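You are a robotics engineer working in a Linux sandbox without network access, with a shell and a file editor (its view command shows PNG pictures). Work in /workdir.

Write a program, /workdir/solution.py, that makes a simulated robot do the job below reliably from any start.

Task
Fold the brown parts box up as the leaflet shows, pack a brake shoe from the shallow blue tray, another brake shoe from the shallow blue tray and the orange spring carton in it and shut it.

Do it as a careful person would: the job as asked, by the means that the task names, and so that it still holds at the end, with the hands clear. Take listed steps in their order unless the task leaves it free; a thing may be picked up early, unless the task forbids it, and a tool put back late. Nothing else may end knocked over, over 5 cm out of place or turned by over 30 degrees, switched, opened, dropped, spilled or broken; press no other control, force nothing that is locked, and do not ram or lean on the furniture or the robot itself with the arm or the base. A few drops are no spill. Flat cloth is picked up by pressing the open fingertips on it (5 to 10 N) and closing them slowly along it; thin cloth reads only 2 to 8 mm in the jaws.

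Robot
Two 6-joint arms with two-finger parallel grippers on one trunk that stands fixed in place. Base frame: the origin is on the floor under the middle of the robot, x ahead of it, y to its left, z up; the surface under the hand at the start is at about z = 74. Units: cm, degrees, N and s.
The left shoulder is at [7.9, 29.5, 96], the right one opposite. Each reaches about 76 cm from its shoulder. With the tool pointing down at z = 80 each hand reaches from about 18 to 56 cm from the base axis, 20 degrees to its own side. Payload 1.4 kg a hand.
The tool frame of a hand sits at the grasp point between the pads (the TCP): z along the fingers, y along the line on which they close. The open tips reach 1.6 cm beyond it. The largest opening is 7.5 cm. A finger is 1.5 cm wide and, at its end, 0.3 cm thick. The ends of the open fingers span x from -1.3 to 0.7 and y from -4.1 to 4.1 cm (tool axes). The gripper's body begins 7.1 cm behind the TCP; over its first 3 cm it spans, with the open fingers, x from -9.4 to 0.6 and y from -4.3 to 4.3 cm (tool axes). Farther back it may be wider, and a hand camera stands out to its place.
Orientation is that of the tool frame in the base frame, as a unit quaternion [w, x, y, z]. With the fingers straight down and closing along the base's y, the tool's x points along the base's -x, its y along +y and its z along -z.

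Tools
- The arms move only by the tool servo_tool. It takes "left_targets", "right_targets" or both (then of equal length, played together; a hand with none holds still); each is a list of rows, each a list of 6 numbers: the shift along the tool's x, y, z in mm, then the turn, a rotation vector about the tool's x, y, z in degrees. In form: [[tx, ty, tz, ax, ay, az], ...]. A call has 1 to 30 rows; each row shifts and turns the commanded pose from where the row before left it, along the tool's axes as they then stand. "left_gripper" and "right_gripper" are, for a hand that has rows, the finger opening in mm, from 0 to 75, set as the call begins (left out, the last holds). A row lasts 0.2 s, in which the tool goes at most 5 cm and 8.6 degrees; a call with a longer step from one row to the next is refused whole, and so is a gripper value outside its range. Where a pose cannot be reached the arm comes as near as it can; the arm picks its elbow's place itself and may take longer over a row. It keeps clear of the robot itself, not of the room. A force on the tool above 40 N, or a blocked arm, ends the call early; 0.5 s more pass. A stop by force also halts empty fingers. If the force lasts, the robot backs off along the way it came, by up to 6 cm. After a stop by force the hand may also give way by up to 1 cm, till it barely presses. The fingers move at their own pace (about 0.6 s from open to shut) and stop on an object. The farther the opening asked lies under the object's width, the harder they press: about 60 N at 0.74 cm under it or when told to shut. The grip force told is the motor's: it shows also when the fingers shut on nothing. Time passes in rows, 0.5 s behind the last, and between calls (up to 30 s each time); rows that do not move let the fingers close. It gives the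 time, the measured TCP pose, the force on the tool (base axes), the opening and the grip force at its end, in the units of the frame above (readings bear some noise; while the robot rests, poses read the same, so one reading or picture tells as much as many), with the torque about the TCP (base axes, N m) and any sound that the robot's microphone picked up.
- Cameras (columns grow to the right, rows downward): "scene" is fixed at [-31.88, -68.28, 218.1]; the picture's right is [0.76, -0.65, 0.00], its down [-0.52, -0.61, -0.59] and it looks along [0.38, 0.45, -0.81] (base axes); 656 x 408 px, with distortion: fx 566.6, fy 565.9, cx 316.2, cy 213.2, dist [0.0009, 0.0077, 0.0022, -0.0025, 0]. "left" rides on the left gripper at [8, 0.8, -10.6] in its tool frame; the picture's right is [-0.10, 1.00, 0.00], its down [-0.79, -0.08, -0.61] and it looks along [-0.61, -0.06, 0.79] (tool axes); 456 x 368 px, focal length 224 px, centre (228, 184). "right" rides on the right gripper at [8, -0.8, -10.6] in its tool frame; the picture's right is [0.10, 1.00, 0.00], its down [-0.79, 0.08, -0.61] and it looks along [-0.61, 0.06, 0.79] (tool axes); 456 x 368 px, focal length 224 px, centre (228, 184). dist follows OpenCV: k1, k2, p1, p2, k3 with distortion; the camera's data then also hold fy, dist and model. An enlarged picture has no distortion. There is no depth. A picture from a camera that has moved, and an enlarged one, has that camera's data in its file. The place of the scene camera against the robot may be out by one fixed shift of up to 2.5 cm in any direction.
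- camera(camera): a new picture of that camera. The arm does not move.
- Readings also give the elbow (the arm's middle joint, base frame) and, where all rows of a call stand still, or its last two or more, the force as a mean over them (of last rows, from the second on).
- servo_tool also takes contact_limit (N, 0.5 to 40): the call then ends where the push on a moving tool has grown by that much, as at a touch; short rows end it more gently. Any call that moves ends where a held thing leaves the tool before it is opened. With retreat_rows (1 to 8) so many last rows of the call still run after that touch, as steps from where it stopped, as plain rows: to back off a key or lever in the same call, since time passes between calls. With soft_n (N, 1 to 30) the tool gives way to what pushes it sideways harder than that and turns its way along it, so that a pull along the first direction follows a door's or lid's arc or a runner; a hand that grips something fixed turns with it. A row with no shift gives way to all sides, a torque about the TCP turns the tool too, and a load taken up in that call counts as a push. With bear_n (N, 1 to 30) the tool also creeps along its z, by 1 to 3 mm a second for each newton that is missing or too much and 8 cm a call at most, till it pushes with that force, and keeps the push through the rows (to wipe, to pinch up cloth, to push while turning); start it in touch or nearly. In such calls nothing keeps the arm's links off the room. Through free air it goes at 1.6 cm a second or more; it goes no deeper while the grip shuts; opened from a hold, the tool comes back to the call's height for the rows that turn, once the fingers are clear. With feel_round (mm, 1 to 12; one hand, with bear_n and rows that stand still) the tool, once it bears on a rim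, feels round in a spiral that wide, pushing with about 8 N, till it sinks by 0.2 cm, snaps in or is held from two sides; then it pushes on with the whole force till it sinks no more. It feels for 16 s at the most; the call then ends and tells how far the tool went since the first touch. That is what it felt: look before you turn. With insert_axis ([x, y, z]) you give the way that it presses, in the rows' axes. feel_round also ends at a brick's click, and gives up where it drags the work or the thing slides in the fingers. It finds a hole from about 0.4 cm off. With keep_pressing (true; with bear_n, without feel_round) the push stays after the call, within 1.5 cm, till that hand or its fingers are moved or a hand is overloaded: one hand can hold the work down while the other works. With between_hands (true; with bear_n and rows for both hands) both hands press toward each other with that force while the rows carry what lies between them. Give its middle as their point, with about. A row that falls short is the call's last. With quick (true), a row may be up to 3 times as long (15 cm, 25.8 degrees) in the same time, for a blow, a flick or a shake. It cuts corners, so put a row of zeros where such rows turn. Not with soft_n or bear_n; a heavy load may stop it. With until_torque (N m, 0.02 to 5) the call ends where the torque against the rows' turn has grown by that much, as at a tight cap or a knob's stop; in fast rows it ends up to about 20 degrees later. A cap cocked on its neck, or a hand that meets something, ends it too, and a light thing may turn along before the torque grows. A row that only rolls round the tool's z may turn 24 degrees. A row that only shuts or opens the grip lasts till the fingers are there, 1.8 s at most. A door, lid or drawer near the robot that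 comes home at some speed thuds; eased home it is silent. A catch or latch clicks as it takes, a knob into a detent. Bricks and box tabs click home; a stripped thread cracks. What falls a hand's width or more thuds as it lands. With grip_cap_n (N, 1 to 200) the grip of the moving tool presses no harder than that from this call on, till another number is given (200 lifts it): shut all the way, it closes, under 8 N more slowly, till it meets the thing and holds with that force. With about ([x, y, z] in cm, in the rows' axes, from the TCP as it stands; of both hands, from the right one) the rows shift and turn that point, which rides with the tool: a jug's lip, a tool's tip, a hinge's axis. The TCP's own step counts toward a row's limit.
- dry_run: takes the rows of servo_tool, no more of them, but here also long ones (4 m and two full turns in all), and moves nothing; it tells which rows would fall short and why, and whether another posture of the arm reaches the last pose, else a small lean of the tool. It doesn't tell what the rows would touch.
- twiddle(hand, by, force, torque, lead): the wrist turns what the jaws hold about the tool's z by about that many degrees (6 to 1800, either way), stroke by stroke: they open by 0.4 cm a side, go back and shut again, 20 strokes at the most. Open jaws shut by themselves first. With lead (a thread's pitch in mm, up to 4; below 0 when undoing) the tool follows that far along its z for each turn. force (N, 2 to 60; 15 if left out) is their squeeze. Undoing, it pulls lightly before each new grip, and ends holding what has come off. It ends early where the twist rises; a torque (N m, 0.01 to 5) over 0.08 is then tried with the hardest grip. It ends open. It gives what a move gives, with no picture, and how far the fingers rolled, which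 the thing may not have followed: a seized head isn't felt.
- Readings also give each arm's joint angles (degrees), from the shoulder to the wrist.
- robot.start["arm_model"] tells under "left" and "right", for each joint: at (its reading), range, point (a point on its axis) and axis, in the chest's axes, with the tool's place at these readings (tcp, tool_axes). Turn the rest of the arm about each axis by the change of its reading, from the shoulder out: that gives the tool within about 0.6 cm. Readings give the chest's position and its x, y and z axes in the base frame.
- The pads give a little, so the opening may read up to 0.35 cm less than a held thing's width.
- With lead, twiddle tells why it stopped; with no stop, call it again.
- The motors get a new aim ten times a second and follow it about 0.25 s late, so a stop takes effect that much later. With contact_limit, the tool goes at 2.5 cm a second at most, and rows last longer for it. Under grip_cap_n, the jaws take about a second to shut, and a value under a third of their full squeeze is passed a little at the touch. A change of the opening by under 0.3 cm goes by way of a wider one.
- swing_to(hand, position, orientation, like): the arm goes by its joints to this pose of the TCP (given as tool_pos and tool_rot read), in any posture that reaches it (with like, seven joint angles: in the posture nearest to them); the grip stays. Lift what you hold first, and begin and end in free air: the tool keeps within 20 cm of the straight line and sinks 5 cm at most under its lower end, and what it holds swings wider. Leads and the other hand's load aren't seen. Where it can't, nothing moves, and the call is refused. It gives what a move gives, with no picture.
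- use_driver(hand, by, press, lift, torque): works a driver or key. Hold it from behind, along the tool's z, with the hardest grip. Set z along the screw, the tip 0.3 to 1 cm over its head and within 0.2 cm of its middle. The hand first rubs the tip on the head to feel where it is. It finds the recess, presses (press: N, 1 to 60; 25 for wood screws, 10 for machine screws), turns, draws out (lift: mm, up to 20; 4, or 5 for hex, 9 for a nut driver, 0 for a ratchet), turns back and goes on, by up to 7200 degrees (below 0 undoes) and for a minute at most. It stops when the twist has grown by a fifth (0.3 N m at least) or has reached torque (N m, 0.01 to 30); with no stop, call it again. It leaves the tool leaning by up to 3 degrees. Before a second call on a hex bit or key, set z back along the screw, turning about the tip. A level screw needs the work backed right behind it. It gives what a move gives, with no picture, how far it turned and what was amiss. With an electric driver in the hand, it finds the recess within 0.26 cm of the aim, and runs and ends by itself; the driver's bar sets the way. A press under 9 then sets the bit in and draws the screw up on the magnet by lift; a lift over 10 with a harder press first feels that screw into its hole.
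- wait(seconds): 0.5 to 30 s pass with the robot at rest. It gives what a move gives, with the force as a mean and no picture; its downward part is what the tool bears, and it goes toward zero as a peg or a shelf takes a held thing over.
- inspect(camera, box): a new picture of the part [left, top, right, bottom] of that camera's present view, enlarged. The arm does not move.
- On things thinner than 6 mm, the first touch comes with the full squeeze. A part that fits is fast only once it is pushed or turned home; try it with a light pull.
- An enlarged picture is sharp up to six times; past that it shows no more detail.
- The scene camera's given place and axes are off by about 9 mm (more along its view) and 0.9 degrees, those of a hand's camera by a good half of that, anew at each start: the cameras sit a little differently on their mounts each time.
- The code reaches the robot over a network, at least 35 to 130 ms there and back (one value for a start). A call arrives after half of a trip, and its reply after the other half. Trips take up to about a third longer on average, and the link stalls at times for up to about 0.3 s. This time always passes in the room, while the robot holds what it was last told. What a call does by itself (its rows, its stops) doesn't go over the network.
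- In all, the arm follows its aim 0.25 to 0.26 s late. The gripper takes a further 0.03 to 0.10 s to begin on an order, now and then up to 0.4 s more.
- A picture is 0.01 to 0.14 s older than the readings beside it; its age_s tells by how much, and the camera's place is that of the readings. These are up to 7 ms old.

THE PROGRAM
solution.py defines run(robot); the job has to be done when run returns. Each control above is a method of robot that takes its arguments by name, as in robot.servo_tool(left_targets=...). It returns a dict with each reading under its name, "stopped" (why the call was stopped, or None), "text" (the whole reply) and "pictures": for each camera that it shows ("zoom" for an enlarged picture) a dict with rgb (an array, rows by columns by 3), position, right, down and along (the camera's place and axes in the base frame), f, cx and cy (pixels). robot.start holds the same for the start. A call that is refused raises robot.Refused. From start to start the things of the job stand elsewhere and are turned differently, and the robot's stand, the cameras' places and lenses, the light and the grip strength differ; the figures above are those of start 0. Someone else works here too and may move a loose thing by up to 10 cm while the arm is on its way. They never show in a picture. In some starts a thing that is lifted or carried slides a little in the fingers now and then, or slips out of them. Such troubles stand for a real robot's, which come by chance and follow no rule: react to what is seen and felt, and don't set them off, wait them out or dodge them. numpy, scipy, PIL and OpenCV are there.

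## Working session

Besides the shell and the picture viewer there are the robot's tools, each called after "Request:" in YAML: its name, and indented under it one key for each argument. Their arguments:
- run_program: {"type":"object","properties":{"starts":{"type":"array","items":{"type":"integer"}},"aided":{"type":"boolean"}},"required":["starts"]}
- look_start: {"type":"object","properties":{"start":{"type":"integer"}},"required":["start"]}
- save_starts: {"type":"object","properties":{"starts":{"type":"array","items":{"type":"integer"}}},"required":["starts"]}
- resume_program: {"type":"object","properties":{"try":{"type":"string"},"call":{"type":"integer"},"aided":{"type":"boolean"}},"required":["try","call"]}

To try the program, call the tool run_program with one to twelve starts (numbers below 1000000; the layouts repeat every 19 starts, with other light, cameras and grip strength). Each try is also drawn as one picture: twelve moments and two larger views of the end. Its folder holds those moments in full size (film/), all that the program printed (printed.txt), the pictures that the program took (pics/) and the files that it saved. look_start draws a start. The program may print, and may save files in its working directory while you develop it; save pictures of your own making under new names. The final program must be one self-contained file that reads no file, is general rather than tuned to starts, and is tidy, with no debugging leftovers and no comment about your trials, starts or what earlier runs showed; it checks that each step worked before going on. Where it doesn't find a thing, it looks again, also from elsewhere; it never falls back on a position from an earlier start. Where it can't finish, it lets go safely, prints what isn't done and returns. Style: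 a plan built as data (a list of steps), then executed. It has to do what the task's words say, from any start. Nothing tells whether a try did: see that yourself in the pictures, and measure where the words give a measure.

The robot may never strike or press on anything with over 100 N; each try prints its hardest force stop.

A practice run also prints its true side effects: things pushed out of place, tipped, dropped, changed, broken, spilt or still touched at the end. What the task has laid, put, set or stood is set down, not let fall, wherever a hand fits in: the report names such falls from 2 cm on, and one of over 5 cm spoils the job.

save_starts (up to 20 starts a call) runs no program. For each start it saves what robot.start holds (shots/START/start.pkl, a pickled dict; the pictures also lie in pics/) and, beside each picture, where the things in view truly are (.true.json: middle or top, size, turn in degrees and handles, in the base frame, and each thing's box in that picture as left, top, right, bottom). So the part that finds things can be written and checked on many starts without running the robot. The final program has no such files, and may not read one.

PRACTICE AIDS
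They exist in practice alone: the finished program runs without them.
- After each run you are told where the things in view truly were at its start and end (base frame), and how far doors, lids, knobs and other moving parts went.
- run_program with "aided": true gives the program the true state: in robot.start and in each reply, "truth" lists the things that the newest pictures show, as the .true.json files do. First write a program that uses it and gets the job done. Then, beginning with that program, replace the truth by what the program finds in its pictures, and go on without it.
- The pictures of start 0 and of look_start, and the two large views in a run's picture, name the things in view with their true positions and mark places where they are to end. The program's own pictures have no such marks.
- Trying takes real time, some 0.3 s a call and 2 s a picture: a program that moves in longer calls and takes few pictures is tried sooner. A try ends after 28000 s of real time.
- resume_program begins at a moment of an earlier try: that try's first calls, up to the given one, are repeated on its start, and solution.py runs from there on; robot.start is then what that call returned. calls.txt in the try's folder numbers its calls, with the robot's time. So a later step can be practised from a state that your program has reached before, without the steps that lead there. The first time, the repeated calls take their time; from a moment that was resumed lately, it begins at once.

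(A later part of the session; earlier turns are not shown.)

View /tmp/m.png

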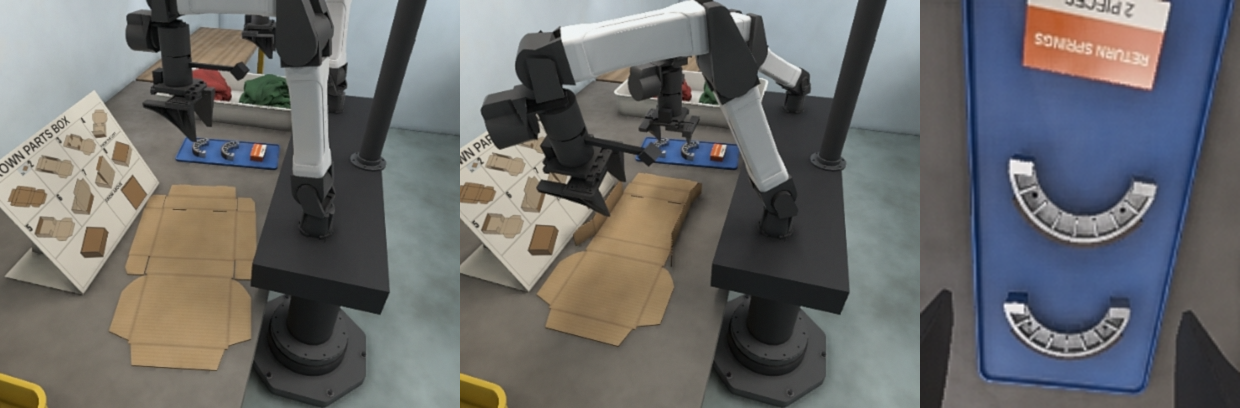

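```bash
cd /workdir; wc -l s/*.py; cat s/a_geom.py s/b_arm.py
```

```text
  141 s/a_geom.py
  187 s/b_arm.py
  151 s/c_box.py
  260 s/d_eye.py
  289 s/e_job.py
  301 s/f_two.py
   54 s/p_plan.py
   77 s/z_dev.py
 1460 total
import functools
import itertools
import math
import re
from typing import NamedTuple

import cv2
import numpy as np
from scipy import ndimage, optimize
from scipy.spatial.transform import Rotation

X, Y, UP = np.eye(3)
ZERO = np.zeros(3)
TABLE = 74.0


class Trouble(Exception):
    """A move or a step did not go as planned."""


# ---------------------------------------------------------------- geometry

def sin(degrees):
    return math.sin(math.radians(degrees))


def cos(degrees):
    return math.cos(math.radians(degrees))


def unit(v):
    v = np.asarray(v, float)
    return v / np.linalg.norm(v)


def from_rotvec(degrees):
    return cv2.Rodrigues(np.radians(np.asarray(degrees, float)))[0]


def rotvec(matrix):
    return np.degrees(Rotation.from_matrix(matrix).as_rotvec())


def rot(axis, degrees):
    return from_rotvec(unit(axis) * degrees)


def axes_from(z, x):
    """Tool axes with the fingers along z and the camera's side as near to x as can be."""
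    z = unit(z)
    x = unit(np.asarray(x, float) - z * np.dot(x, z))
    return np.column_stack([x, np.cross(z, x), z])


def wrapped(degrees, period=360):
    return (degrees + period / 2) % period - period / 2


# ---------------------------------------------------------------- kinematics

JOINT_RANGE = np.array([[-148, 173], [-88, 118], [2, 175], [-88, 88], [2, 178], [-118, 118]], float)
STIFFNESS = np.array([1.4, 1.4, 1.4, 0.175, 0.175, 0.175])    # N m a degree
FRICTION_LAG = np.array([0.12, 0.28, 0.28, 0.25, 0.25, 0.12])  # degrees
FLEX = np.array([0, 0.05, 0.01, 0.32, 0.59, 0])                # unread degrees a N m
PLAY = np.array([0, 0.05, 0.28, 0.14, 0.05, 0.31])             # unread degrees
TRUNK_LEAN = from_rotvec([-0.03, -1.07, -0.2])
TRUNK_SHIFT = np.array([-0.07, 0, -0.17])
UPPER_ARM, FOREARM, ELBOW_BEND = 26.4, 25.224, math.atan2(6, 24.5)
SHELF = (17.2, 47, 82, 90)  # the shelf that bears the arms: front, half width, bottom, top

# The hand's shape, in the tool's frame.
TIP = np.array([-0.15, 0, 1.6])
CUBE = np.array(list(itertools.product((-1, 1), repeat=3)))
FINGER = np.array([(0.6, 0, 1.6), (0.6, 0.3, 1.6), (-0.9, 0, 1.6), (-0.9, 0.3, 1.6), (0.6, 0, -5.5), (0.6, 2.6, -4.8),
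                   (-9.4, 0, -5.2), (-9.4, 2.8, -5.2), (0.6, 2.8, -7.3)])
PALM = CUBE * (5.05, 4.8, 1.8) + (-4.35, 0, -7.2)
WRIST = CUBE * (3.3, 3.3, 7) + (-4.4, 0, -14)
CAMERA = CUBE * (5, 2.5, 2.5) + (5.5, 0, -11.5)
HAND = np.vstack([PALM, WRIST, CAMERA])


def arm_base(side):
    return np.array([6.0, 30.0 * side, 96.0])


def joints_for(side, position, axes):
    """The joint angles of a tool pose, and how far (cm) the arm is from being stretched out."""
    wrist = position - 4.40 * axes[:, 0] - 16.62 * axes[:, 2] - arm_base(side)
    yaw = math.atan2(wrist[1], wrist[0])
    out, across = np.array([math.cos(yaw), math.sin(yaw), 0]), np.array([-math.sin(yaw), math.cos(yaw), 0])
    z = axes[:, 2]
    pitch = math.atan2(z @ out, z[2]) % (2 * math.pi)
    link = out * math.sin(pitch) + UP * math.cos(pitch)
    normal = out * math.cos(pitch) - UP * math.sin(pitch)
    sway = math.asin(np.clip(z @ across, -1, 1))
    roll = math.atan2(axes[:, 0] @ np.cross(z, normal), axes[:, 0] @ normal)
    end = wrist - 7.41 * link
    ahead, above = end @ out - 2.0, end[2]
    span = math.hypot(ahead, above)
    bend = math.acos(np.clip((span ** 2 - UPPER_ARM ** 2 - FOREARM ** 2) / (2 * UPPER_ARM * FOREARM), -1, 1))
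    shoulder = math.atan2(ahead, above) - math.atan2(FOREARM * math.sin(bend), UPPER_ARM + FOREARM * math.cos(bend))
    elbow = bend + ELBOW_BEND
    q = np.degrees([-side * yaw, shoulder, elbow, pitch - shoulder - elbow, math.pi / 2 + side * sway, -side * roll])
    return q, UPPER_ARM + FOREARM - span


class Chain:
    """An arm at given joint angles."""

    def __init__(self, side, q):
        yaw, shoulder, elbow, nod, sway, roll = np.radians(
            [-side * q[0], q[1], q[2], q[3], side * (q[4] - 90), -side * q[5]])
        out, across = np.array([math.cos(yaw), math.sin(yaw), 0]), np.array([-math.sin(yaw), math.cos(yaw), 0])

        def lean(angle):
            return out * math.sin(angle) + UP * math.cos(angle)

        link, normal = lean(shoulder + elbow + nod), lean(shoulder + elbow + nod + math.pi / 2)
        z = link * math.cos(sway) + across * math.sin(sway)
        x = normal * math.cos(roll) + np.cross(z, normal) * math.sin(roll)
        p = np.cumsum([arm_base(side), 2.0 * out, UPPER_ARM * lean(shoulder),
                       FOREARM * lean(shoulder + elbow - ELBOW_BEND), 7.41 * link, ZERO], axis=0)
        self.points = p
        self.hinges = np.array([-side * UP, across, across, across, -side * normal, -side * z])
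        self.position = p[5] + 4.40 * x + 16.62 * z
        self.axes = np.column_stack([x, np.cross(z, x), z])
        self.masses = [(1.15, (p[1] + p[2]) / 2), (0.69, p[2] + 0.73 * (p[3] - p[2])),
                       (0.46, p[3] + 6 * link - 4 * normal), (0.37, p[5]), (0.95, p[5] + 7 * z + 0.5 * x)]

    def torques(self, aim):
        """The joint torques (N m) that make the tool push and twist as `aim` asks."""
        levers = self.position + self.axes @ aim.at - self.points
        return np.cross(self.hinges, levers) @ aim.force / 100 + self.hinges @ aim.twist

    def weight(self):
        torque = np.zeros(6)
        for count, (mass, centre) in enumerate(self.masses, 2):
            lever, hinge = centre - self.points[:count], self.hinges[:count]
            torque[:count] += 0.0981 * mass * (lever[:, 0] * hinge[:, 1] - lever[:, 1] * hinge[:, 0])
        return torque


# ---------------------------------------------------------------- arms

class Aim(NamedTuple):
    """The tool's point `at` is to be at `point`, turned as `axes`, and to bear on the work with `force` and `twist`."""
    point: np.ndarray
    axes: np.ndarray
    at: np.ndarray = TIP
    force: np.ndarray = ZERO
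    twist: np.ndarray = ZERO

    def about(self, at):
        return self.point + self.axes @ (at - self.at)

    def shifted(self, by):
        return Aim(self.point + by, self.axes, self.at)

    def pushing(self, force):
        return self._replace(force=np.asarray(force, float))


FREE = Aim(ZERO, np.eye(3))


class Arm:
    """One arm: its errors against the readings, and moves that allow for them and for its soft joints."""

    def __init__(self, robot, name):
        self.robot, self.name = robot, name
        self.side = 1 if name == 'left' else -1
        self.errors = np.zeros(15)  # joint zeros, base shift, camera shift, camera turn
        self.lag = np.zeros(6)
        self.laden = False
        self.in_step = True
        self.heard = ''
        self.take(robot.start)
        self.command = self.read
        self.aim = self.present()

    def take(self, reply):
        w, x, y, z = reply[self.name + '_tool_rot']
        self.read = np.array(reply[self.name + '_tool_pos'], float), Rotation.from_quat([x, y, z, w]).as_matrix()
        self.opening = reply[self.name + '_opening']
        self.heard += reply.get('heard') or ''

    def unread(self, q, aim=FREE):
        """How far the joints bend under their load without it showing in the readings."""
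        chain = Chain(self.side, q)
        load = chain.weight() - chain.torques(aim)
        return load * FLEX + np.tanh(load / 0.1) * PLAY

    def pose_at(self, q, errors):
        chain, base = Chain(self.side, q + errors[:6]), arm_base(self.side)
        return base + TRUNK_LEAN @ (chain.position - base) + TRUNK_SHIFT + errors[6:9], TRUNK_LEAN @ chain.axes

    def joints(self, aim=FREE):
        q = joints_for(self.side, *self.read)[0]
        return q + self.unread(q, aim)

    def present(self, aim=FREE):
        """Where the point of `aim` truly is, under its load."""
        position, axes = self.pose_at(self.joints(aim), self.errors)
        return Aim(position + axes @ aim.at, axes, aim.at)

    def solve(self, aim):
        """The joint readings at which the tool truly is at `aim`, and their room to the limits."""
        base = arm_base(self.side)
        position = base + TRUNK_LEAN.T @ (aim.about(ZERO) - base - TRUNK_SHIFT - self.errors[6:9])
        q, slack = joints_for(self.side, position, TRUNK_LEAN.T @ aim.axes)
        q = q - self.errors[:6] - self.unread(q, aim)
        return q, min(*(q - JOINT_RANGE[:, 0]), *(JOINT_RANGE[:, 1] - q), 5 * slack)

    def reaches(self, *aims, room=3.0):
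        """Whether the joints allow the aims and the hand stays clear of the robot's own shelf."""
        for aim in aims:
            q, spare = self.solve(aim)
            x, y, z = np.vstack([aim.about(ZERO) + HAND @ aim.axes.T, Chain(self.side, q).points[3] + 3 * CUBE]).T
            if spare < room or np.any((x < SHELF[0]) & (np.abs(y) < SHELF[1]) & (z > SHELF[2] - 1.5) & (z < SHELF[3] + 5)):
                return False
        return True

    def path(self, aims, pace):
        """Aims for single rows, easing into the last."""
        last, rows = self.aim, []
        for aim in aims:
            start, turn = last.about(aim.at), rotvec(last.axes.T @ aim.axes)
            count = max(np.linalg.norm(aim.point - start) / pace, np.linalg.norm(turn) / min(7.5, 5 * pace),
                        np.linalg.norm(aim.force - last.force) / 4, 1)
            shares = list(np.arange(1, math.ceil(count) + 1) / math.ceil(count))
            if aim is aims[-1] and pace > 1:
                shares[-1:] = [1 - part * shares[0] for part in (0.4, 0.1, 0)]
            rows += [Aim(start + (aim.point - start) * s, last.axes @ from_rotvec(turn * s), aim.at,
                         last.force + (aim.force - last.force) * s, last.twist + (aim.twist - last.twist) * s)
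                     for s in shares]
            last = aim
        return rows

    def move(self, *aims, pace=3.0, grip=None, cap=200, rest=0):
        """Goes through the aims at `pace` cm a row; `grip` is the opening (cm) and `cap` its force limit."""
        aims = aims or (self.aim,)
        before, poses = self.solve(self.aim)[0], []
        for aim in self.path(aims, pace) + [aims[-1]] * rest:
            q, room = self.solve(aim)
            if room < 0:
                raise Trouble(f'the {self.name} hand cannot reach its place')
            self.lag = np.clip(self.lag + q - before, -FRICTION_LAG, FRICTION_LAG)
            chain = Chain(self.side, q + self.lag + Chain(self.side, q).torques(aim) / STIFFNESS)
            poses.append((chain.position, chain.axes))
            before = q
        self.aim = aims[-1]
        halt = self.play(poses, grip, cap)
        if halt:
            self.recover()
            raise Trouble(f'the {self.name} arm was halted: {halt}')

    def travel(self, goal, *then, height=9.0, grip=None):
        """Rises till the tips are `height` over the table, crosses over by the joints and comes down at `goal`."""
        ends = [Aim(aim.about(TIP), aim.axes) for aim in (self.aim, goal)]
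        ends = [aim.shifted(UP * max(0.0, TABLE + height - aim.point[2])) for aim in ends]
        if not self.in_step:
            self.move(ends[0])
            self.resync()
        first, last = (self.solve(aim)[0] for aim in ends)
        count, between = math.ceil(np.abs(last - first).max() / 15), []
        for share in np.arange(1, count) / max(count, 1):
            q = first + (last - first) * share
            position, axes = self.pose_at(q + self.unread(q), self.errors)
            tip = position + axes @ TIP
            tip[2] = ends[0].point[2] + (ends[1].point[2] - ends[0].point[2]) * share
            between.append(Aim(tip, axes))
        self.move(ends[0], *between, ends[1], goal, *then, grip=grip)

    def play(self, poses, grip=None, cap=200):
        """Sends commanded poses as rows; gives the reason if the robot did not play them all."""
        rows, goals = [], []
        for goal, (position, axes) in enumerate(poses):
            start, turned = self.command
            turn = rotvec(turned.T @ axes)
            count = math.ceil(max(np.linalg.norm(position - start) / 4.8, np.linalg.norm(turn) / 8.4, 1))
            for index in range(count):
                shift = (turned @ from_rotvec(turn * index / count)).T @ (position - start) * 10
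                rows.append([float(value) / count for value in (*shift, *turn)])
                goals.append(goal)
            self.command = position, axes
        options = {} if grip is None else {self.name + '_gripper': float(np.clip(grip * 10, 0, 75)), 'grip_cap_n': cap}
        for first in range(0, len(rows), 30):
            reply = self.robot.servo_tool(**{self.name + '_targets': rows[first:first + 30]}, **options)
            self.take(reply)
            self.other.take(reply)
            halt = reply['stopped'] or next((reply[key] for key in reply if 'out of reach' in key), None)
            if reply['stopped']:
                for arm in (self, self.other):
                    arm.command, arm.in_step = arm.read, False
            if halt and 'left the tool' in halt and not self.laden:
                row = re.search(r'row (\d+)', halt)
                if self.other.aim.force.any():
                    self.other.move()
                return self.play(poses[goals[min(first + int(row.group(1)) - 1 if row else first, len(goals) - 1)]:],
                                 grip if options else None, cap)
            if halt:
                return halt
            options = {}
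        return None

    def resync(self):
        """Makes the commanded pose known again."""
        x, y, z, w = Rotation.from_matrix(self.read[1]).as_quat()
        try:
            reply = self.robot.swing_to(hand=self.name, position=self.read[0].tolist(), orientation=[w, x, y, z])
        except self.robot.Refused:
            return
        self.command, self.in_step = self.read, True
        self.take(reply)

    def recover(self):
        """After a halt the commanded pose is unknown: lifts the hand free and sets it anew."""
        self.command = self.read
        if not self.laden:
            self.play([self.command] * 2, grip=max(3.0, self.opening + 1))
        goal = self.read[0][2] + 2
        for _ in range(4):
            position, axes = self.command
            if self.play([(position + UP * rise, axes) for rise in (1, 2, 3)]) or self.read[0][2] > goal:
                break
        self.command, self.in_step = self.read, False
        self.resync()
        self.aim = self.present()
```

```bash
cd /workdir; cat s/c_box.py s/d_eye.py
```

```text
# ---------------------------------------------------------------- the box

def mirrored(points):
    return [(-u, v) for u, v in points[::-1]]


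def symmetric(points):
    return points + mirrored(points)


# The blank's frame: u toward the right side, v toward the lid, w up from the table.
CARD = 0.3
SIDE = [(9.65, -8.83), (14.75, -8.83), (14.75, 8.83), (9.65, 8.83)]
FRONT_EAR = [(9.97, -8.83), (9.97, -14.74), (13.55, -14.74), (14.55, -12.78), (14.55, -8.83)]
BACK_EAR = [(14.55, 8.83), (14.55, 12.63), (13.55, 14.6), (9.97, 14.6), (9.97, 8.83)]
WING = [(9.25, 14.88), (10.08, 15.05), (10.93, 15.63), (11.78, 16.56), (12.63, 17.88),
        (13.48, 19.58), (13.48, 29.2), (9.25, 30.85)]
SLOT = [(3.48, -8.72), (7.13, -8.72), (7.13, -8.25), (3.48, -8.25)]


class Panel(NamedTuple):
    parent: str
    crease: tuple  # the middle of its crease
    out: tuple     # the way from the crease to its free edge
    outline: list


PANELS = {
    'base': Panel('', (0, 0), (0, 0), symmetric([(9.65, -9.15), (9.65, 9.15)])),
    'right side': Panel('base', (9.65, 0), (1, 0), SIDE),
    'left side': Panel('base', (-9.65, 0), (-1, 0), mirrored(SIDE)),
    'right front ear': Panel('right side', (12.26, -8.83), (0, -1), FRONT_EAR),
    'left front ear': Panel('left side', (-12.26, -8.83), (0, -1), mirrored(FRONT_EAR)),
    'right back ear': Panel('right side', (12.26, 8.83), (0, 1), BACK_EAR),
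    'left back ear': Panel('left side', (-12.26, 8.83), (0, 1), mirrored(BACK_EAR)),
    'front wall': Panel('base', (0, -9.15), (0, -1), symmetric([(9.8, -14.26), (9.8, -9.65), (9.65, -9.15)])),
    'wall top': Panel('front wall', (0, -14.26), (0, -1), symmetric([(9.35, -14.93), (9.35, -14.26)])),
    'inner wall': Panel('wall top', (0, -14.93), (0, -1), symmetric(
        [(3.55, -19.77), (3.75, -20.07), (6.85, -20.07), (7.05, -19.77), (9.05, -19.77), (9.35, -14.93)])),
    'back wall': Panel('base', (0, 9.15), (0, 1), symmetric([(9.65, 9.15), (9.65, 14.26)])),
    'lid': Panel('back wall', (0, 14.26), (0, 1), symmetric([(9.25, 14.26), (9.25, 31.58)])),
    'right lid wing': Panel('lid', (9.25, 22.9), (1, 0), WING),
    'left lid wing': Panel('lid', (-9.25, 22.9), (-1, 0), mirrored(WING)),
    'lid flap': Panel('lid', (0, 31.58), (0, 1), symmetric([(8.7, 31.58), (7.55, 35.8)])),
}
POSE = ('x', 'y', 'yaw')
STATE = POSE + tuple(PANELS)[1:]
SET = 0.59  # the share of its deepest fold that a crease keeps when it was held there


def lineage(name):
    return [name] + lineage(PANELS[name].parent) if name else []


class Blank:
    """The flat blank as a map of its panels, and points along their rims."""
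    SCALE, CORNER, SPACING = 25, np.array([-15.2, -20.6]), 0.5

    def __init__(self):
        self.map = np.full((57 * self.SCALE, 31 * self.SCALE), 255, np.uint8)
        shapes = [(index, panel.outline, index) for index, panel in enumerate(PANELS.values())]
        shapes += [(0, SLOT, 255), (0, mirrored(SLOT), 255)]
        for _, outline, label in shapes:
            corners = ((np.array(outline) - self.CORNER) * self.SCALE - 0.5) * 16
            cv2.fillPoly(self.map, [corners.astype(np.int32)], label, shift=4)
        rims = []
        for index, outline, _ in shapes:
            for start, end in zip(np.array(outline), np.roll(outline, -1, axis=0)):
                count = int(np.linalg.norm(end - start) / self.SPACING)
                for share in (np.arange(count) + 0.5) / max(count, 1):
                    point = np.append(start + (end - start) * share, CARD / 2)
                    out = np.cross(np.append(unit(end - start), 0), UP)
                    rims.append((index, point, -out if self.panel_at(point + 0.1 * out) == index else out))
        self.owner, self.points, self.outs = map(np.array, zip(*rims))
        self.cut = self.panel_at(self.points + 0.1 * self.outs) == 255
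        self.moves = np.array([[key in POSE or key in lineage(name) for key in STATE] for name in PANELS])[self.owner]
        self.solids = [np.array([(u, v, w) for u, v in panel.outline for w in (0, CARD)]) for panel in PANELS.values()]

    def panel_at(self, points):
        cells = np.clip((points[..., :2] - self.CORNER) * self.SCALE, 0, np.array(self.map.shape[::-1]) - 1).astype(int)
        return self.map[cells[..., 1], cells[..., 0]]


BLANK = Blank()


class Shape:
    """The box in space for given values of STATE."""

    def __init__(self, values):
        placed = {'base': (rot(UP, values[2]), np.array([values[0], values[1], TABLE]))}
        hinges = [(UP, placed['base'][1])]
        for name, angle in zip(STATE[3:], values[3:]):
            panel = PANELS[name]
            turn, shift = placed[panel.parent]
            axis, pivot = np.array([panel.out[1], -panel.out[0], 0.0]), np.array([*panel.crease, CARD / 2])
            folded = turn @ from_rotvec(axis * angle)
            placed[name] = folded, shift + (turn - folded) @ pivot
            hinges.append((turn @ axis, shift + turn @ pivot))
        self.turns, self.shifts = map(np.array, zip(*placed.values()))
        self.axes, self.pivots = map(np.array, zip(*hinges))
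        turns = self.turns[BLANK.owner]
        self.points = np.einsum('nij,nj->ni', turns, BLANK.points) + self.shifts[BLANK.owner]
        self.outs, self.normals = np.einsum('nij,nj->ni', turns, BLANK.outs), turns[:, :, 2]

    def solids(self):
        return [solid @ turn.T + shift for solid, turn, shift in zip(BLANK.solids, self.turns, self.shifts)]

    def reach(self, origin, rays):
        """How far each ray gets before it meets a panel, as a multiple of its length."""
        starts = np.einsum('pji,pj->pi', self.turns, origin - self.shifts)[:, None]
        ways = rays @ self.turns
        lengths = (CARD / 2 - starts[..., 2]) / (ways[..., 2] + 1e-9)
        met = BLANK.panel_at(starts + ways * lengths[..., None]) == np.arange(len(PANELS))[:, None]
        return np.where(met & (lengths > 0), lengths, np.inf).min(axis=0)

    def slopes(self, which, gradients):
        """How far the rim points `which` move along their `gradients` for a change in each value."""
        turning = np.cross(self.points[which], gradients) @ self.axes.T - gradients @ np.cross(self.axes, self.pivots).T
        return np.column_stack([gradients[:, :2], np.radians(turning)]) * BLANK.moves[which]


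class Box:
    """Where the box is believed to lie, how far each crease is folded, and what may have changed since the last look."""

    def __init__(self):
        self.values = np.zeros(len(STATE))
        self.doubts = np.zeros(len(STATE))

    def __getitem__(self, key):
        return self.values[STATE.index(key)]

    def expect(self, key, value, doubt):
        self.values[STATE.index(key)], self.doubts[STATE.index(key)] = value, doubt

    def doubt(self, keys, doubt):
        for key in keys:
            self.expect(key, self[key], doubt)

    def way(self, uvw):
        return rot(UP, self['yaw']) @ np.asarray(uvw, float)

    def place(self, uvw):
        return np.array([self['x'], self['y'], TABLE]) + self.way(uvw)

    def local(self, point):
        return rot(UP, -self['yaw']) @ (point - self.place(ZERO))

    def aim(self, uvw, z, x, at=TIP, force=ZERO):
        return Aim(self.place(uvw), axes_from(self.way(z), self.way(x)), np.asarray(at, float), self.way(force))


# ---------------------------------------------------------------- seeing

CAMERA_MOUNT = {'left': ((7.97, 0.785, -10.68), (-28.47, -31.37, 91.78)),
                'right': ((7.95, -0.786, -10.71), (-30.56, -27.71, 81.11))}
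JOINT_SCATTER = np.array([0.08, 0.08, 0.1, 0.2, 0.2, 0.2])  # degrees that the arm's model leaves open


def sample(picture, spots):
    """The picture's values at `spots` (rows by columns by 2), and zero outside it."""
    return cv2.remap(picture, spots.astype(np.float32), None, cv2.INTER_LINEAR) if spots.size else spots[..., 0]


class View:
    """A new picture of a hand's camera, or of a `part` of it, and what its pixels show."""

    def __init__(self, arm, part=None):
        reply = arm.robot.inspect(camera=arm.name, box=part) if part else arm.robot.camera(camera=arm.name)
        picture = reply['pictures']['zoom' if part else arm.name]
        offset, turn = CAMERA_MOUNT[arm.name]
        axes = from_rotvec(rotvec(np.column_stack([picture[key] for key in ('right', 'down', 'along')]))) @ from_rotvec(turn).T
        arm.read = picture['position'] - axes @ offset, axes
        self.arm, self.joints = arm, arm.joints(arm.aim)
        self.focal, self.centre = picture['f'], np.array([picture['cx'], picture['cy']]) - 0.5
        self.rgb = cv2.GaussianBlur(np.asarray(picture['rgb'], np.float32), (0, 0), 0.7)
        self.size = self.rgb.shape[:2]
        self.place(arm.errors)

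    def pose(self, errors):
        position, axes = self.arm.pose_at(self.joints, errors)
        offset, turn = CAMERA_MOUNT[self.arm.name]
        return position + axes @ (offset + errors[9:12]), axes @ from_rotvec(errors[12:]) @ from_rotvec(turn)

    def place(self, errors):
        self.position, self.axes = self.pose(errors)

    def sway(self):
        """The camera's shift and turn for a change in each of the arm's errors."""
        position, axes = self.pose(self.arm.errors)
        poses = [self.pose(self.arm.errors + change) for change in 0.01 * np.eye(15)]
        return 100 * np.array([[*(p - position), *np.radians(rotvec(a @ axes.T))] for p, a in poses]).T

    def project(self, points):
        seen = (points - self.position) @ self.axes
        return seen[..., :2] / np.maximum(seen[..., 2:], 1.0) * self.focal + self.centre

    def rays(self, spots):
        return (spots - self.centre) / self.focal @ self.axes[:, :2].T + self.axes[:, 2]

    def on_level(self, spots, height):
        rays = self.rays(spots)
        return self.position + rays * (height - self.position[2]) / np.minimum(rays[..., 2:], -0.01)

    def slopes(self, points, ways):
        """How far the points' pictures move along `ways` as the points move, and as the arm's errors change."""
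        seen = (points - self.position) @ self.axes
        tilt = -np.sum(ways * seen[:, :2], axis=1) / seen[:, 2]
        gradients = np.column_stack([ways, tilt]) @ self.axes.T * self.focal / seen[:, 2:]
        return gradients, -np.column_stack([gradients, np.cross(points - self.position, gradients)]) @ self.sway

    def cover(self, solids):
        mask = np.zeros(self.size, np.uint8)
        for solid in solids:
            if ((solid - self.position) @ self.axes[:, 2]).max() > 1:
                cv2.fillConvexPoly(mask, cv2.convexHull((self.project(solid) * 16).astype(np.int32)), 1, shift=4)
        return mask

    def free(self):
        """1 where the robot is not in the way."""
        solids = []
        for arm in (self.arm, self.arm.other):
            position, axes = arm.pose_at(arm.joints(arm.aim), arm.errors)
            parts = [(FINGER + Y * arm.opening / 2) * (1, side, 1) for side in (1, -1)] + [PALM - 0.9 * UP]
            if arm is not self.arm:
                parts += [WRIST, CAMERA]
                joints = Chain(arm.side, arm.joints()).points
                solids += [np.vstack([CUBE * 5 + a, CUBE * 5 + b]) for a, b in zip(joints[2:4], joints[3:5])]
            solids += [position + part @ axes.T for part in parts]
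        hidden = self.cover(solids)
        for height in SHELF[2:]:
            points = self.on_level(np.indices(self.size[::-1]).T, min(height, self.position[2]))
            hidden[(points[..., 0] < SHELF[0]) & (np.abs(points[..., 1]) < SHELF[1])] = 1
        return 1 - cv2.dilate(hidden, np.ones((11, 11))).astype(np.float32)

    def colours(self):
        """Red, green and blue, weighed so that the gripper's body is grey."""
        body = self.rgb[-45:-10, 170:290].mean(axis=(0, 1)) + 2
        return cv2.split((self.rgb + 2) * (body[1] / body))

    def tint(self):
        """How much a pixel leans to red rather than blue, and to green rather than either."""
        red, green, blue = np.log(self.colours)
        return red - blue, green - (red + blue) / 2

    def card(self):
        """From 1 for card to -1 for anything else, and 0 where the robot is in the way."""
        warm, green = self.tint
        off_hue = np.abs(green - 0.11 * warm) - 0.07 - 0.09 * warm
        return np.clip(np.minimum((warm - 0.27) / 0.12, -off_hue / 0.04), -1, 1) * self.free

    def flutes(self):
        """Up to 1 on the dark flutes that show in the card's cut edges."""
        dark = cv2.morphologyEx(np.log(self.colours[0] + 10), cv2.MORPH_BLACKHAT, np.ones((7, 7)))
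        near_card = cv2.dilate(self.card, np.ones((5, 5))) > 0
        return np.tanh(cv2.GaussianBlur(dark * near_card * self.free, (0, 0), 1.2) / 0.3)

    def rims(self, shape):
        """The rim points that make the box's outline and those whose cut edge shows: numbers, places, ways out."""
        sight = self.position - shape.points
        distance = np.linalg.norm(sight, axis=1)
        facing, flat = (np.sum(sight * way, axis=1) / distance for way in (shape.outs, shape.normals))
        points = shape.points + shape.normals * (np.sign(flat) * (facing < 0) * CARD / 2)[:, None]
        spots = self.project(points)
        ways = (self.project(points + 0.1 * np.cross(shape.normals, shape.outs)) - spots) @ [[0, 1], [-1, 0]]
        ways *= (np.sign(flat) / (np.linalg.norm(ways, axis=1) + 1e-9))[:, None]
        seen = np.flatnonzero((sample(self.free, spots[None])[0] > 0.99) & (sight @ self.axes[:, 2] < -5))
        beyond = [shape.reach(self.position, self.rays(spots[seen] + gap * ways[seen])) for gap in (1.5, 4)]
        cut = seen[BLANK.cut[seen] & (facing * CARD * self.focal / distance > 1.2)[seen]]
        cut = cut[(points[cut, 2] > TABLE + 1) & (shape.reach(self.position, -sight[cut]) > 1 - 0.3 / distance[cut])]
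        return seen[np.isinf(beyond).all(axis=0)], cut, points, ways

    def mismatch(self, shape):
        """Less, the more card the shape covers and the more flutes lie on its cut edges."""
        _, cut, points, _ = self.rims(shape)
        lengths = BLANK.SPACING * self.focal / np.linalg.norm(points[cut] - self.position, axis=1)
        flutes = (sample(self.flutes, self.project(points[cut])[None])[0] - 0.3) @ lengths
        return -(float(np.sum(self.card[self.cover(shape.solids()) > 0])) + 4 * flutes) / 40

    def edges(self, shape, span):
        """Seeks the rims up to `span` pixels from where they should be: their numbers, places, ways out and offsets."""
        outline, cut, points, ways = self.rims(shape)
        steps = np.arange(-span, span + 1.0)

        def across(picture, which, offsets):
            return sample(picture, self.project(points[which])[:, None] + ways[which, None] * offsets[..., None])

        fall = sum(across(self.card, outline, steps - gap) - across(self.card, outline, steps + gap)
                   for gap in (0.5, 1.5, 2.5, 3.5)) / 8
        best = np.argmax(fall - 0.2 * (steps / span) ** 2, axis=1)
        brown = across(self.colours[0] - 1.08 * self.colours[2], outline, steps[best, None] + np.arange(-3, 4))
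        share = np.clip((brown - brown[:, -1:]) / np.maximum(brown[:, :1] - brown[:, -1:], 3), -0.2, 1.2)
        sharp = np.take_along_axis(fall, best[:, None], 1)[:, 0] > 0.6
        offsets = (steps[best] - 3.5 + share.sum(axis=1))[sharp]

        cut = np.setdiff1d(cut, outline)
        dark = across(self.flutes, cut, steps) - 0.2 * (steps / span) ** 2
        nearby = steps[np.argmax(dark, axis=1), None] + np.arange(-2, 3)
        weights = across(self.flutes, cut, nearby) ** 4 + 1e-9
        fluted = dark.max(axis=1, initial=0) > 0.35
        which = np.concatenate([outline[sharp], cut[fluted]])
        return which, points[which], ways[which], np.append(offsets, np.average(nearby, 1, weights)[fluted])

    def agreement(self, shape):
        """The share of card in what the shape covers, the share of its outline that is seen, and that outline's length."""
        covered = self.card[cv2.erode(self.cover(shape.solids()), np.ones((3, 3))) * self.free > 0]
        outline, (which, _, _, offsets) = self.rims(shape)[0], self.edges(shape, 4)
        return np.array([np.sum(covered > -0.5), covered.size, np.isin(which[np.abs(offsets) < 2], outline).sum(), outline.size])


class Sight:
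    """Fits the box, and at first also the arms' errors, to what the hands' cameras show."""
    ARM_DOUBTS = np.array([0.45] * 3 + [2.2] * 3 + [0.4, 0.4, 0.25] + [0.5] * 3 + [0.35, 0.35, 1.0])

    def __init__(self, box, arms):
        self.box, self.arms = box, arms
        self.places = {arm.name: len(STATE) + 15 * index + np.arange(15) for index, arm in enumerate(arms)}
        self.spread = np.diag(np.concatenate([box.doubts, self.ARM_DOUBTS, self.ARM_DOUBTS]) ** 2)

    def belief(self):
        return np.concatenate([self.box.values] + [arm.errors for arm in self.arms])

    def believe(self, values, spread):
        self.box.values, self.box.doubts = values[:len(STATE)], np.zeros(len(STATE))
        self.spread = spread[:len(self.spread), :len(self.spread)]
        for arm in self.arms:
            arm.errors = values[self.places[arm.name]]

    def settle(self):
        """Takes the arms' errors as known from now on."""
        self.spread[len(STATE):] = self.spread[:, len(STATE):] = 0

    def fingertips(self, arm):
        """Finds how the camera sits on the hand from where the open fingertips show in front of the card."""
        view = View(arm, [114, 92, 342, 276])
        position, axes = arm.pose_at(view.joints, arm.errors)
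        points = position + np.array([(0.61, side * (arm.opening / 2 + 0.15), 1.5) for side in (1, -1)]) @ axes.T
        offsets = []
        for spot in view.project(points):
            left, top = np.maximum(spot - 75, 0).astype(int)
            window = view.rgb[top:top + 180, left:left + 150].max(axis=2)
            dark = window < np.percentile(window, (1, 80)).mean()
            parts = cv2.connectedComponents(cv2.morphologyEx(dark.astype(np.uint8), cv2.MORPH_OPEN, np.ones((3, 3))))[1]
            rows, columns = np.nonzero(parts == 1 + np.argmax(np.bincount(parts[-1], minlength=2)[1:]))
            if rows.size < 200 or rows.min() == 0 or np.sum(rows < rows.min() + 12) > 260:
                raise Trouble(f'the {arm.name} fingertips do not show')
            offsets += [left + columns[rows < rows.min() + 4].mean() - spot[0], top + rows.min() - spot[1]]
        slopes = np.zeros((4, len(self.spread)))
        slopes[:, self.places[arm.name][9:]] = view.slopes(np.repeat(points, 2, 0), np.vstack([np.eye(2)] * 2))[1][:, 9:]
        gain = self.spread @ slopes.T @ np.linalg.inv(slopes @ self.spread @ slopes.T + 0.8 ** 2 * np.eye(4))
        self.believe(self.belief() + gain @ offsets, self.spread - gain @ slopes @ self.spread)

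    @staticmethod
    def search(views, start, doubts):
        """Tries other values for what is in much doubt, in ever finer steps; gives the best and their mismatch."""
        def cost(values):
            shape = Shape(values)
            return sum(view.mismatch(shape) for view in views) + np.log1p(((values - start) / (doubts + 0.01)) ** 2).sum()

        best, least = start, cost(start)
        moves = [(index, step * (1, 1, 3)[index], 2) for step in (4, 2, 1, 0.5) for index in range(3) if step < doubts[0]]
        folds = [(index, 4, int(doubts[index] * 0.6)) for index in range(3, len(STATE)) if doubts[index] > 5]
        for index, step, count in moves + folds + moves[-6:]:
            for values in best + np.outer(np.arange(-count, count + 1) * step, np.eye(len(STATE))[index]):
                mismatch = cost(values) if index < 3 or -40 * ('ear' in STATE[index]) - 3 < values[index] < 110 else least
                if mismatch < least:
                    best, least = values, mismatch
        return best, least

    def refine(self, views, start, doubts):
        """Moves the rims onto the edges in the views, weighed against what was believed; gives values and spread."""
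        size = len(self.spread)
        prior = np.append(self.belief(), np.zeros(6 * len(views)))
        spread = np.diag(np.concatenate([doubts, np.zeros(30), *[JOINT_SCATTER] * len(views)]) ** 2)
        spread[:size, :size] += self.spread
        values = np.concatenate([start, prior[len(STATE):]])
        for span in (30, 20, 12, 8, 5, 4, 4, 0):
            for index, view in enumerate(views):
                view.place(values[self.places[view.arm.name]] + np.append(values[size + 6 * index:][:6], np.zeros(9)))
            if not span:
                break
            shape, normal, pull = Shape(values), 0, 0
            for index, view in enumerate(views):
                which, points, ways, offsets = view.edges(shape, span)
                gradients, by_errors = view.slopes(points, ways)
                slopes = np.zeros((len(which), len(prior)))
                slopes[:, :len(STATE)] = shape.slopes(which, gradients)
                slopes[:, self.places[view.arm.name]] = by_errors
                slopes[:, size + 6 * index:size + 6 * index + 6] = by_errors[:, :6]
                weighed = slopes.T / (2 + 2 * (5 * offsets / span) ** 2)
                normal, pull = normal + weighed @ slopes, pull + weighed @ (offsets + slopes @ (values - prior))
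            narrowed = np.linalg.solve(np.eye(len(prior)) + spread @ normal, spread)
            values = prior + narrowed @ pull
        return values, narrowed

    def fit(self, views, doubts):
        """Takes up what the views show, if the box's model can be made to agree with them."""
        values, spread = self.refine(views, self.search(views, self.box.values, doubts)[0], doubts)
        card, covered, found, outline = sum(view.agreement(Shape(values)) for view in views)
        self.quality = card / (covered + 1), found / (outline + 1), found
        agrees = card > 0.9 * covered and found > 0.6 * outline and found > 25
        if agrees:
            self.believe(values, spread)
        return agrees
```

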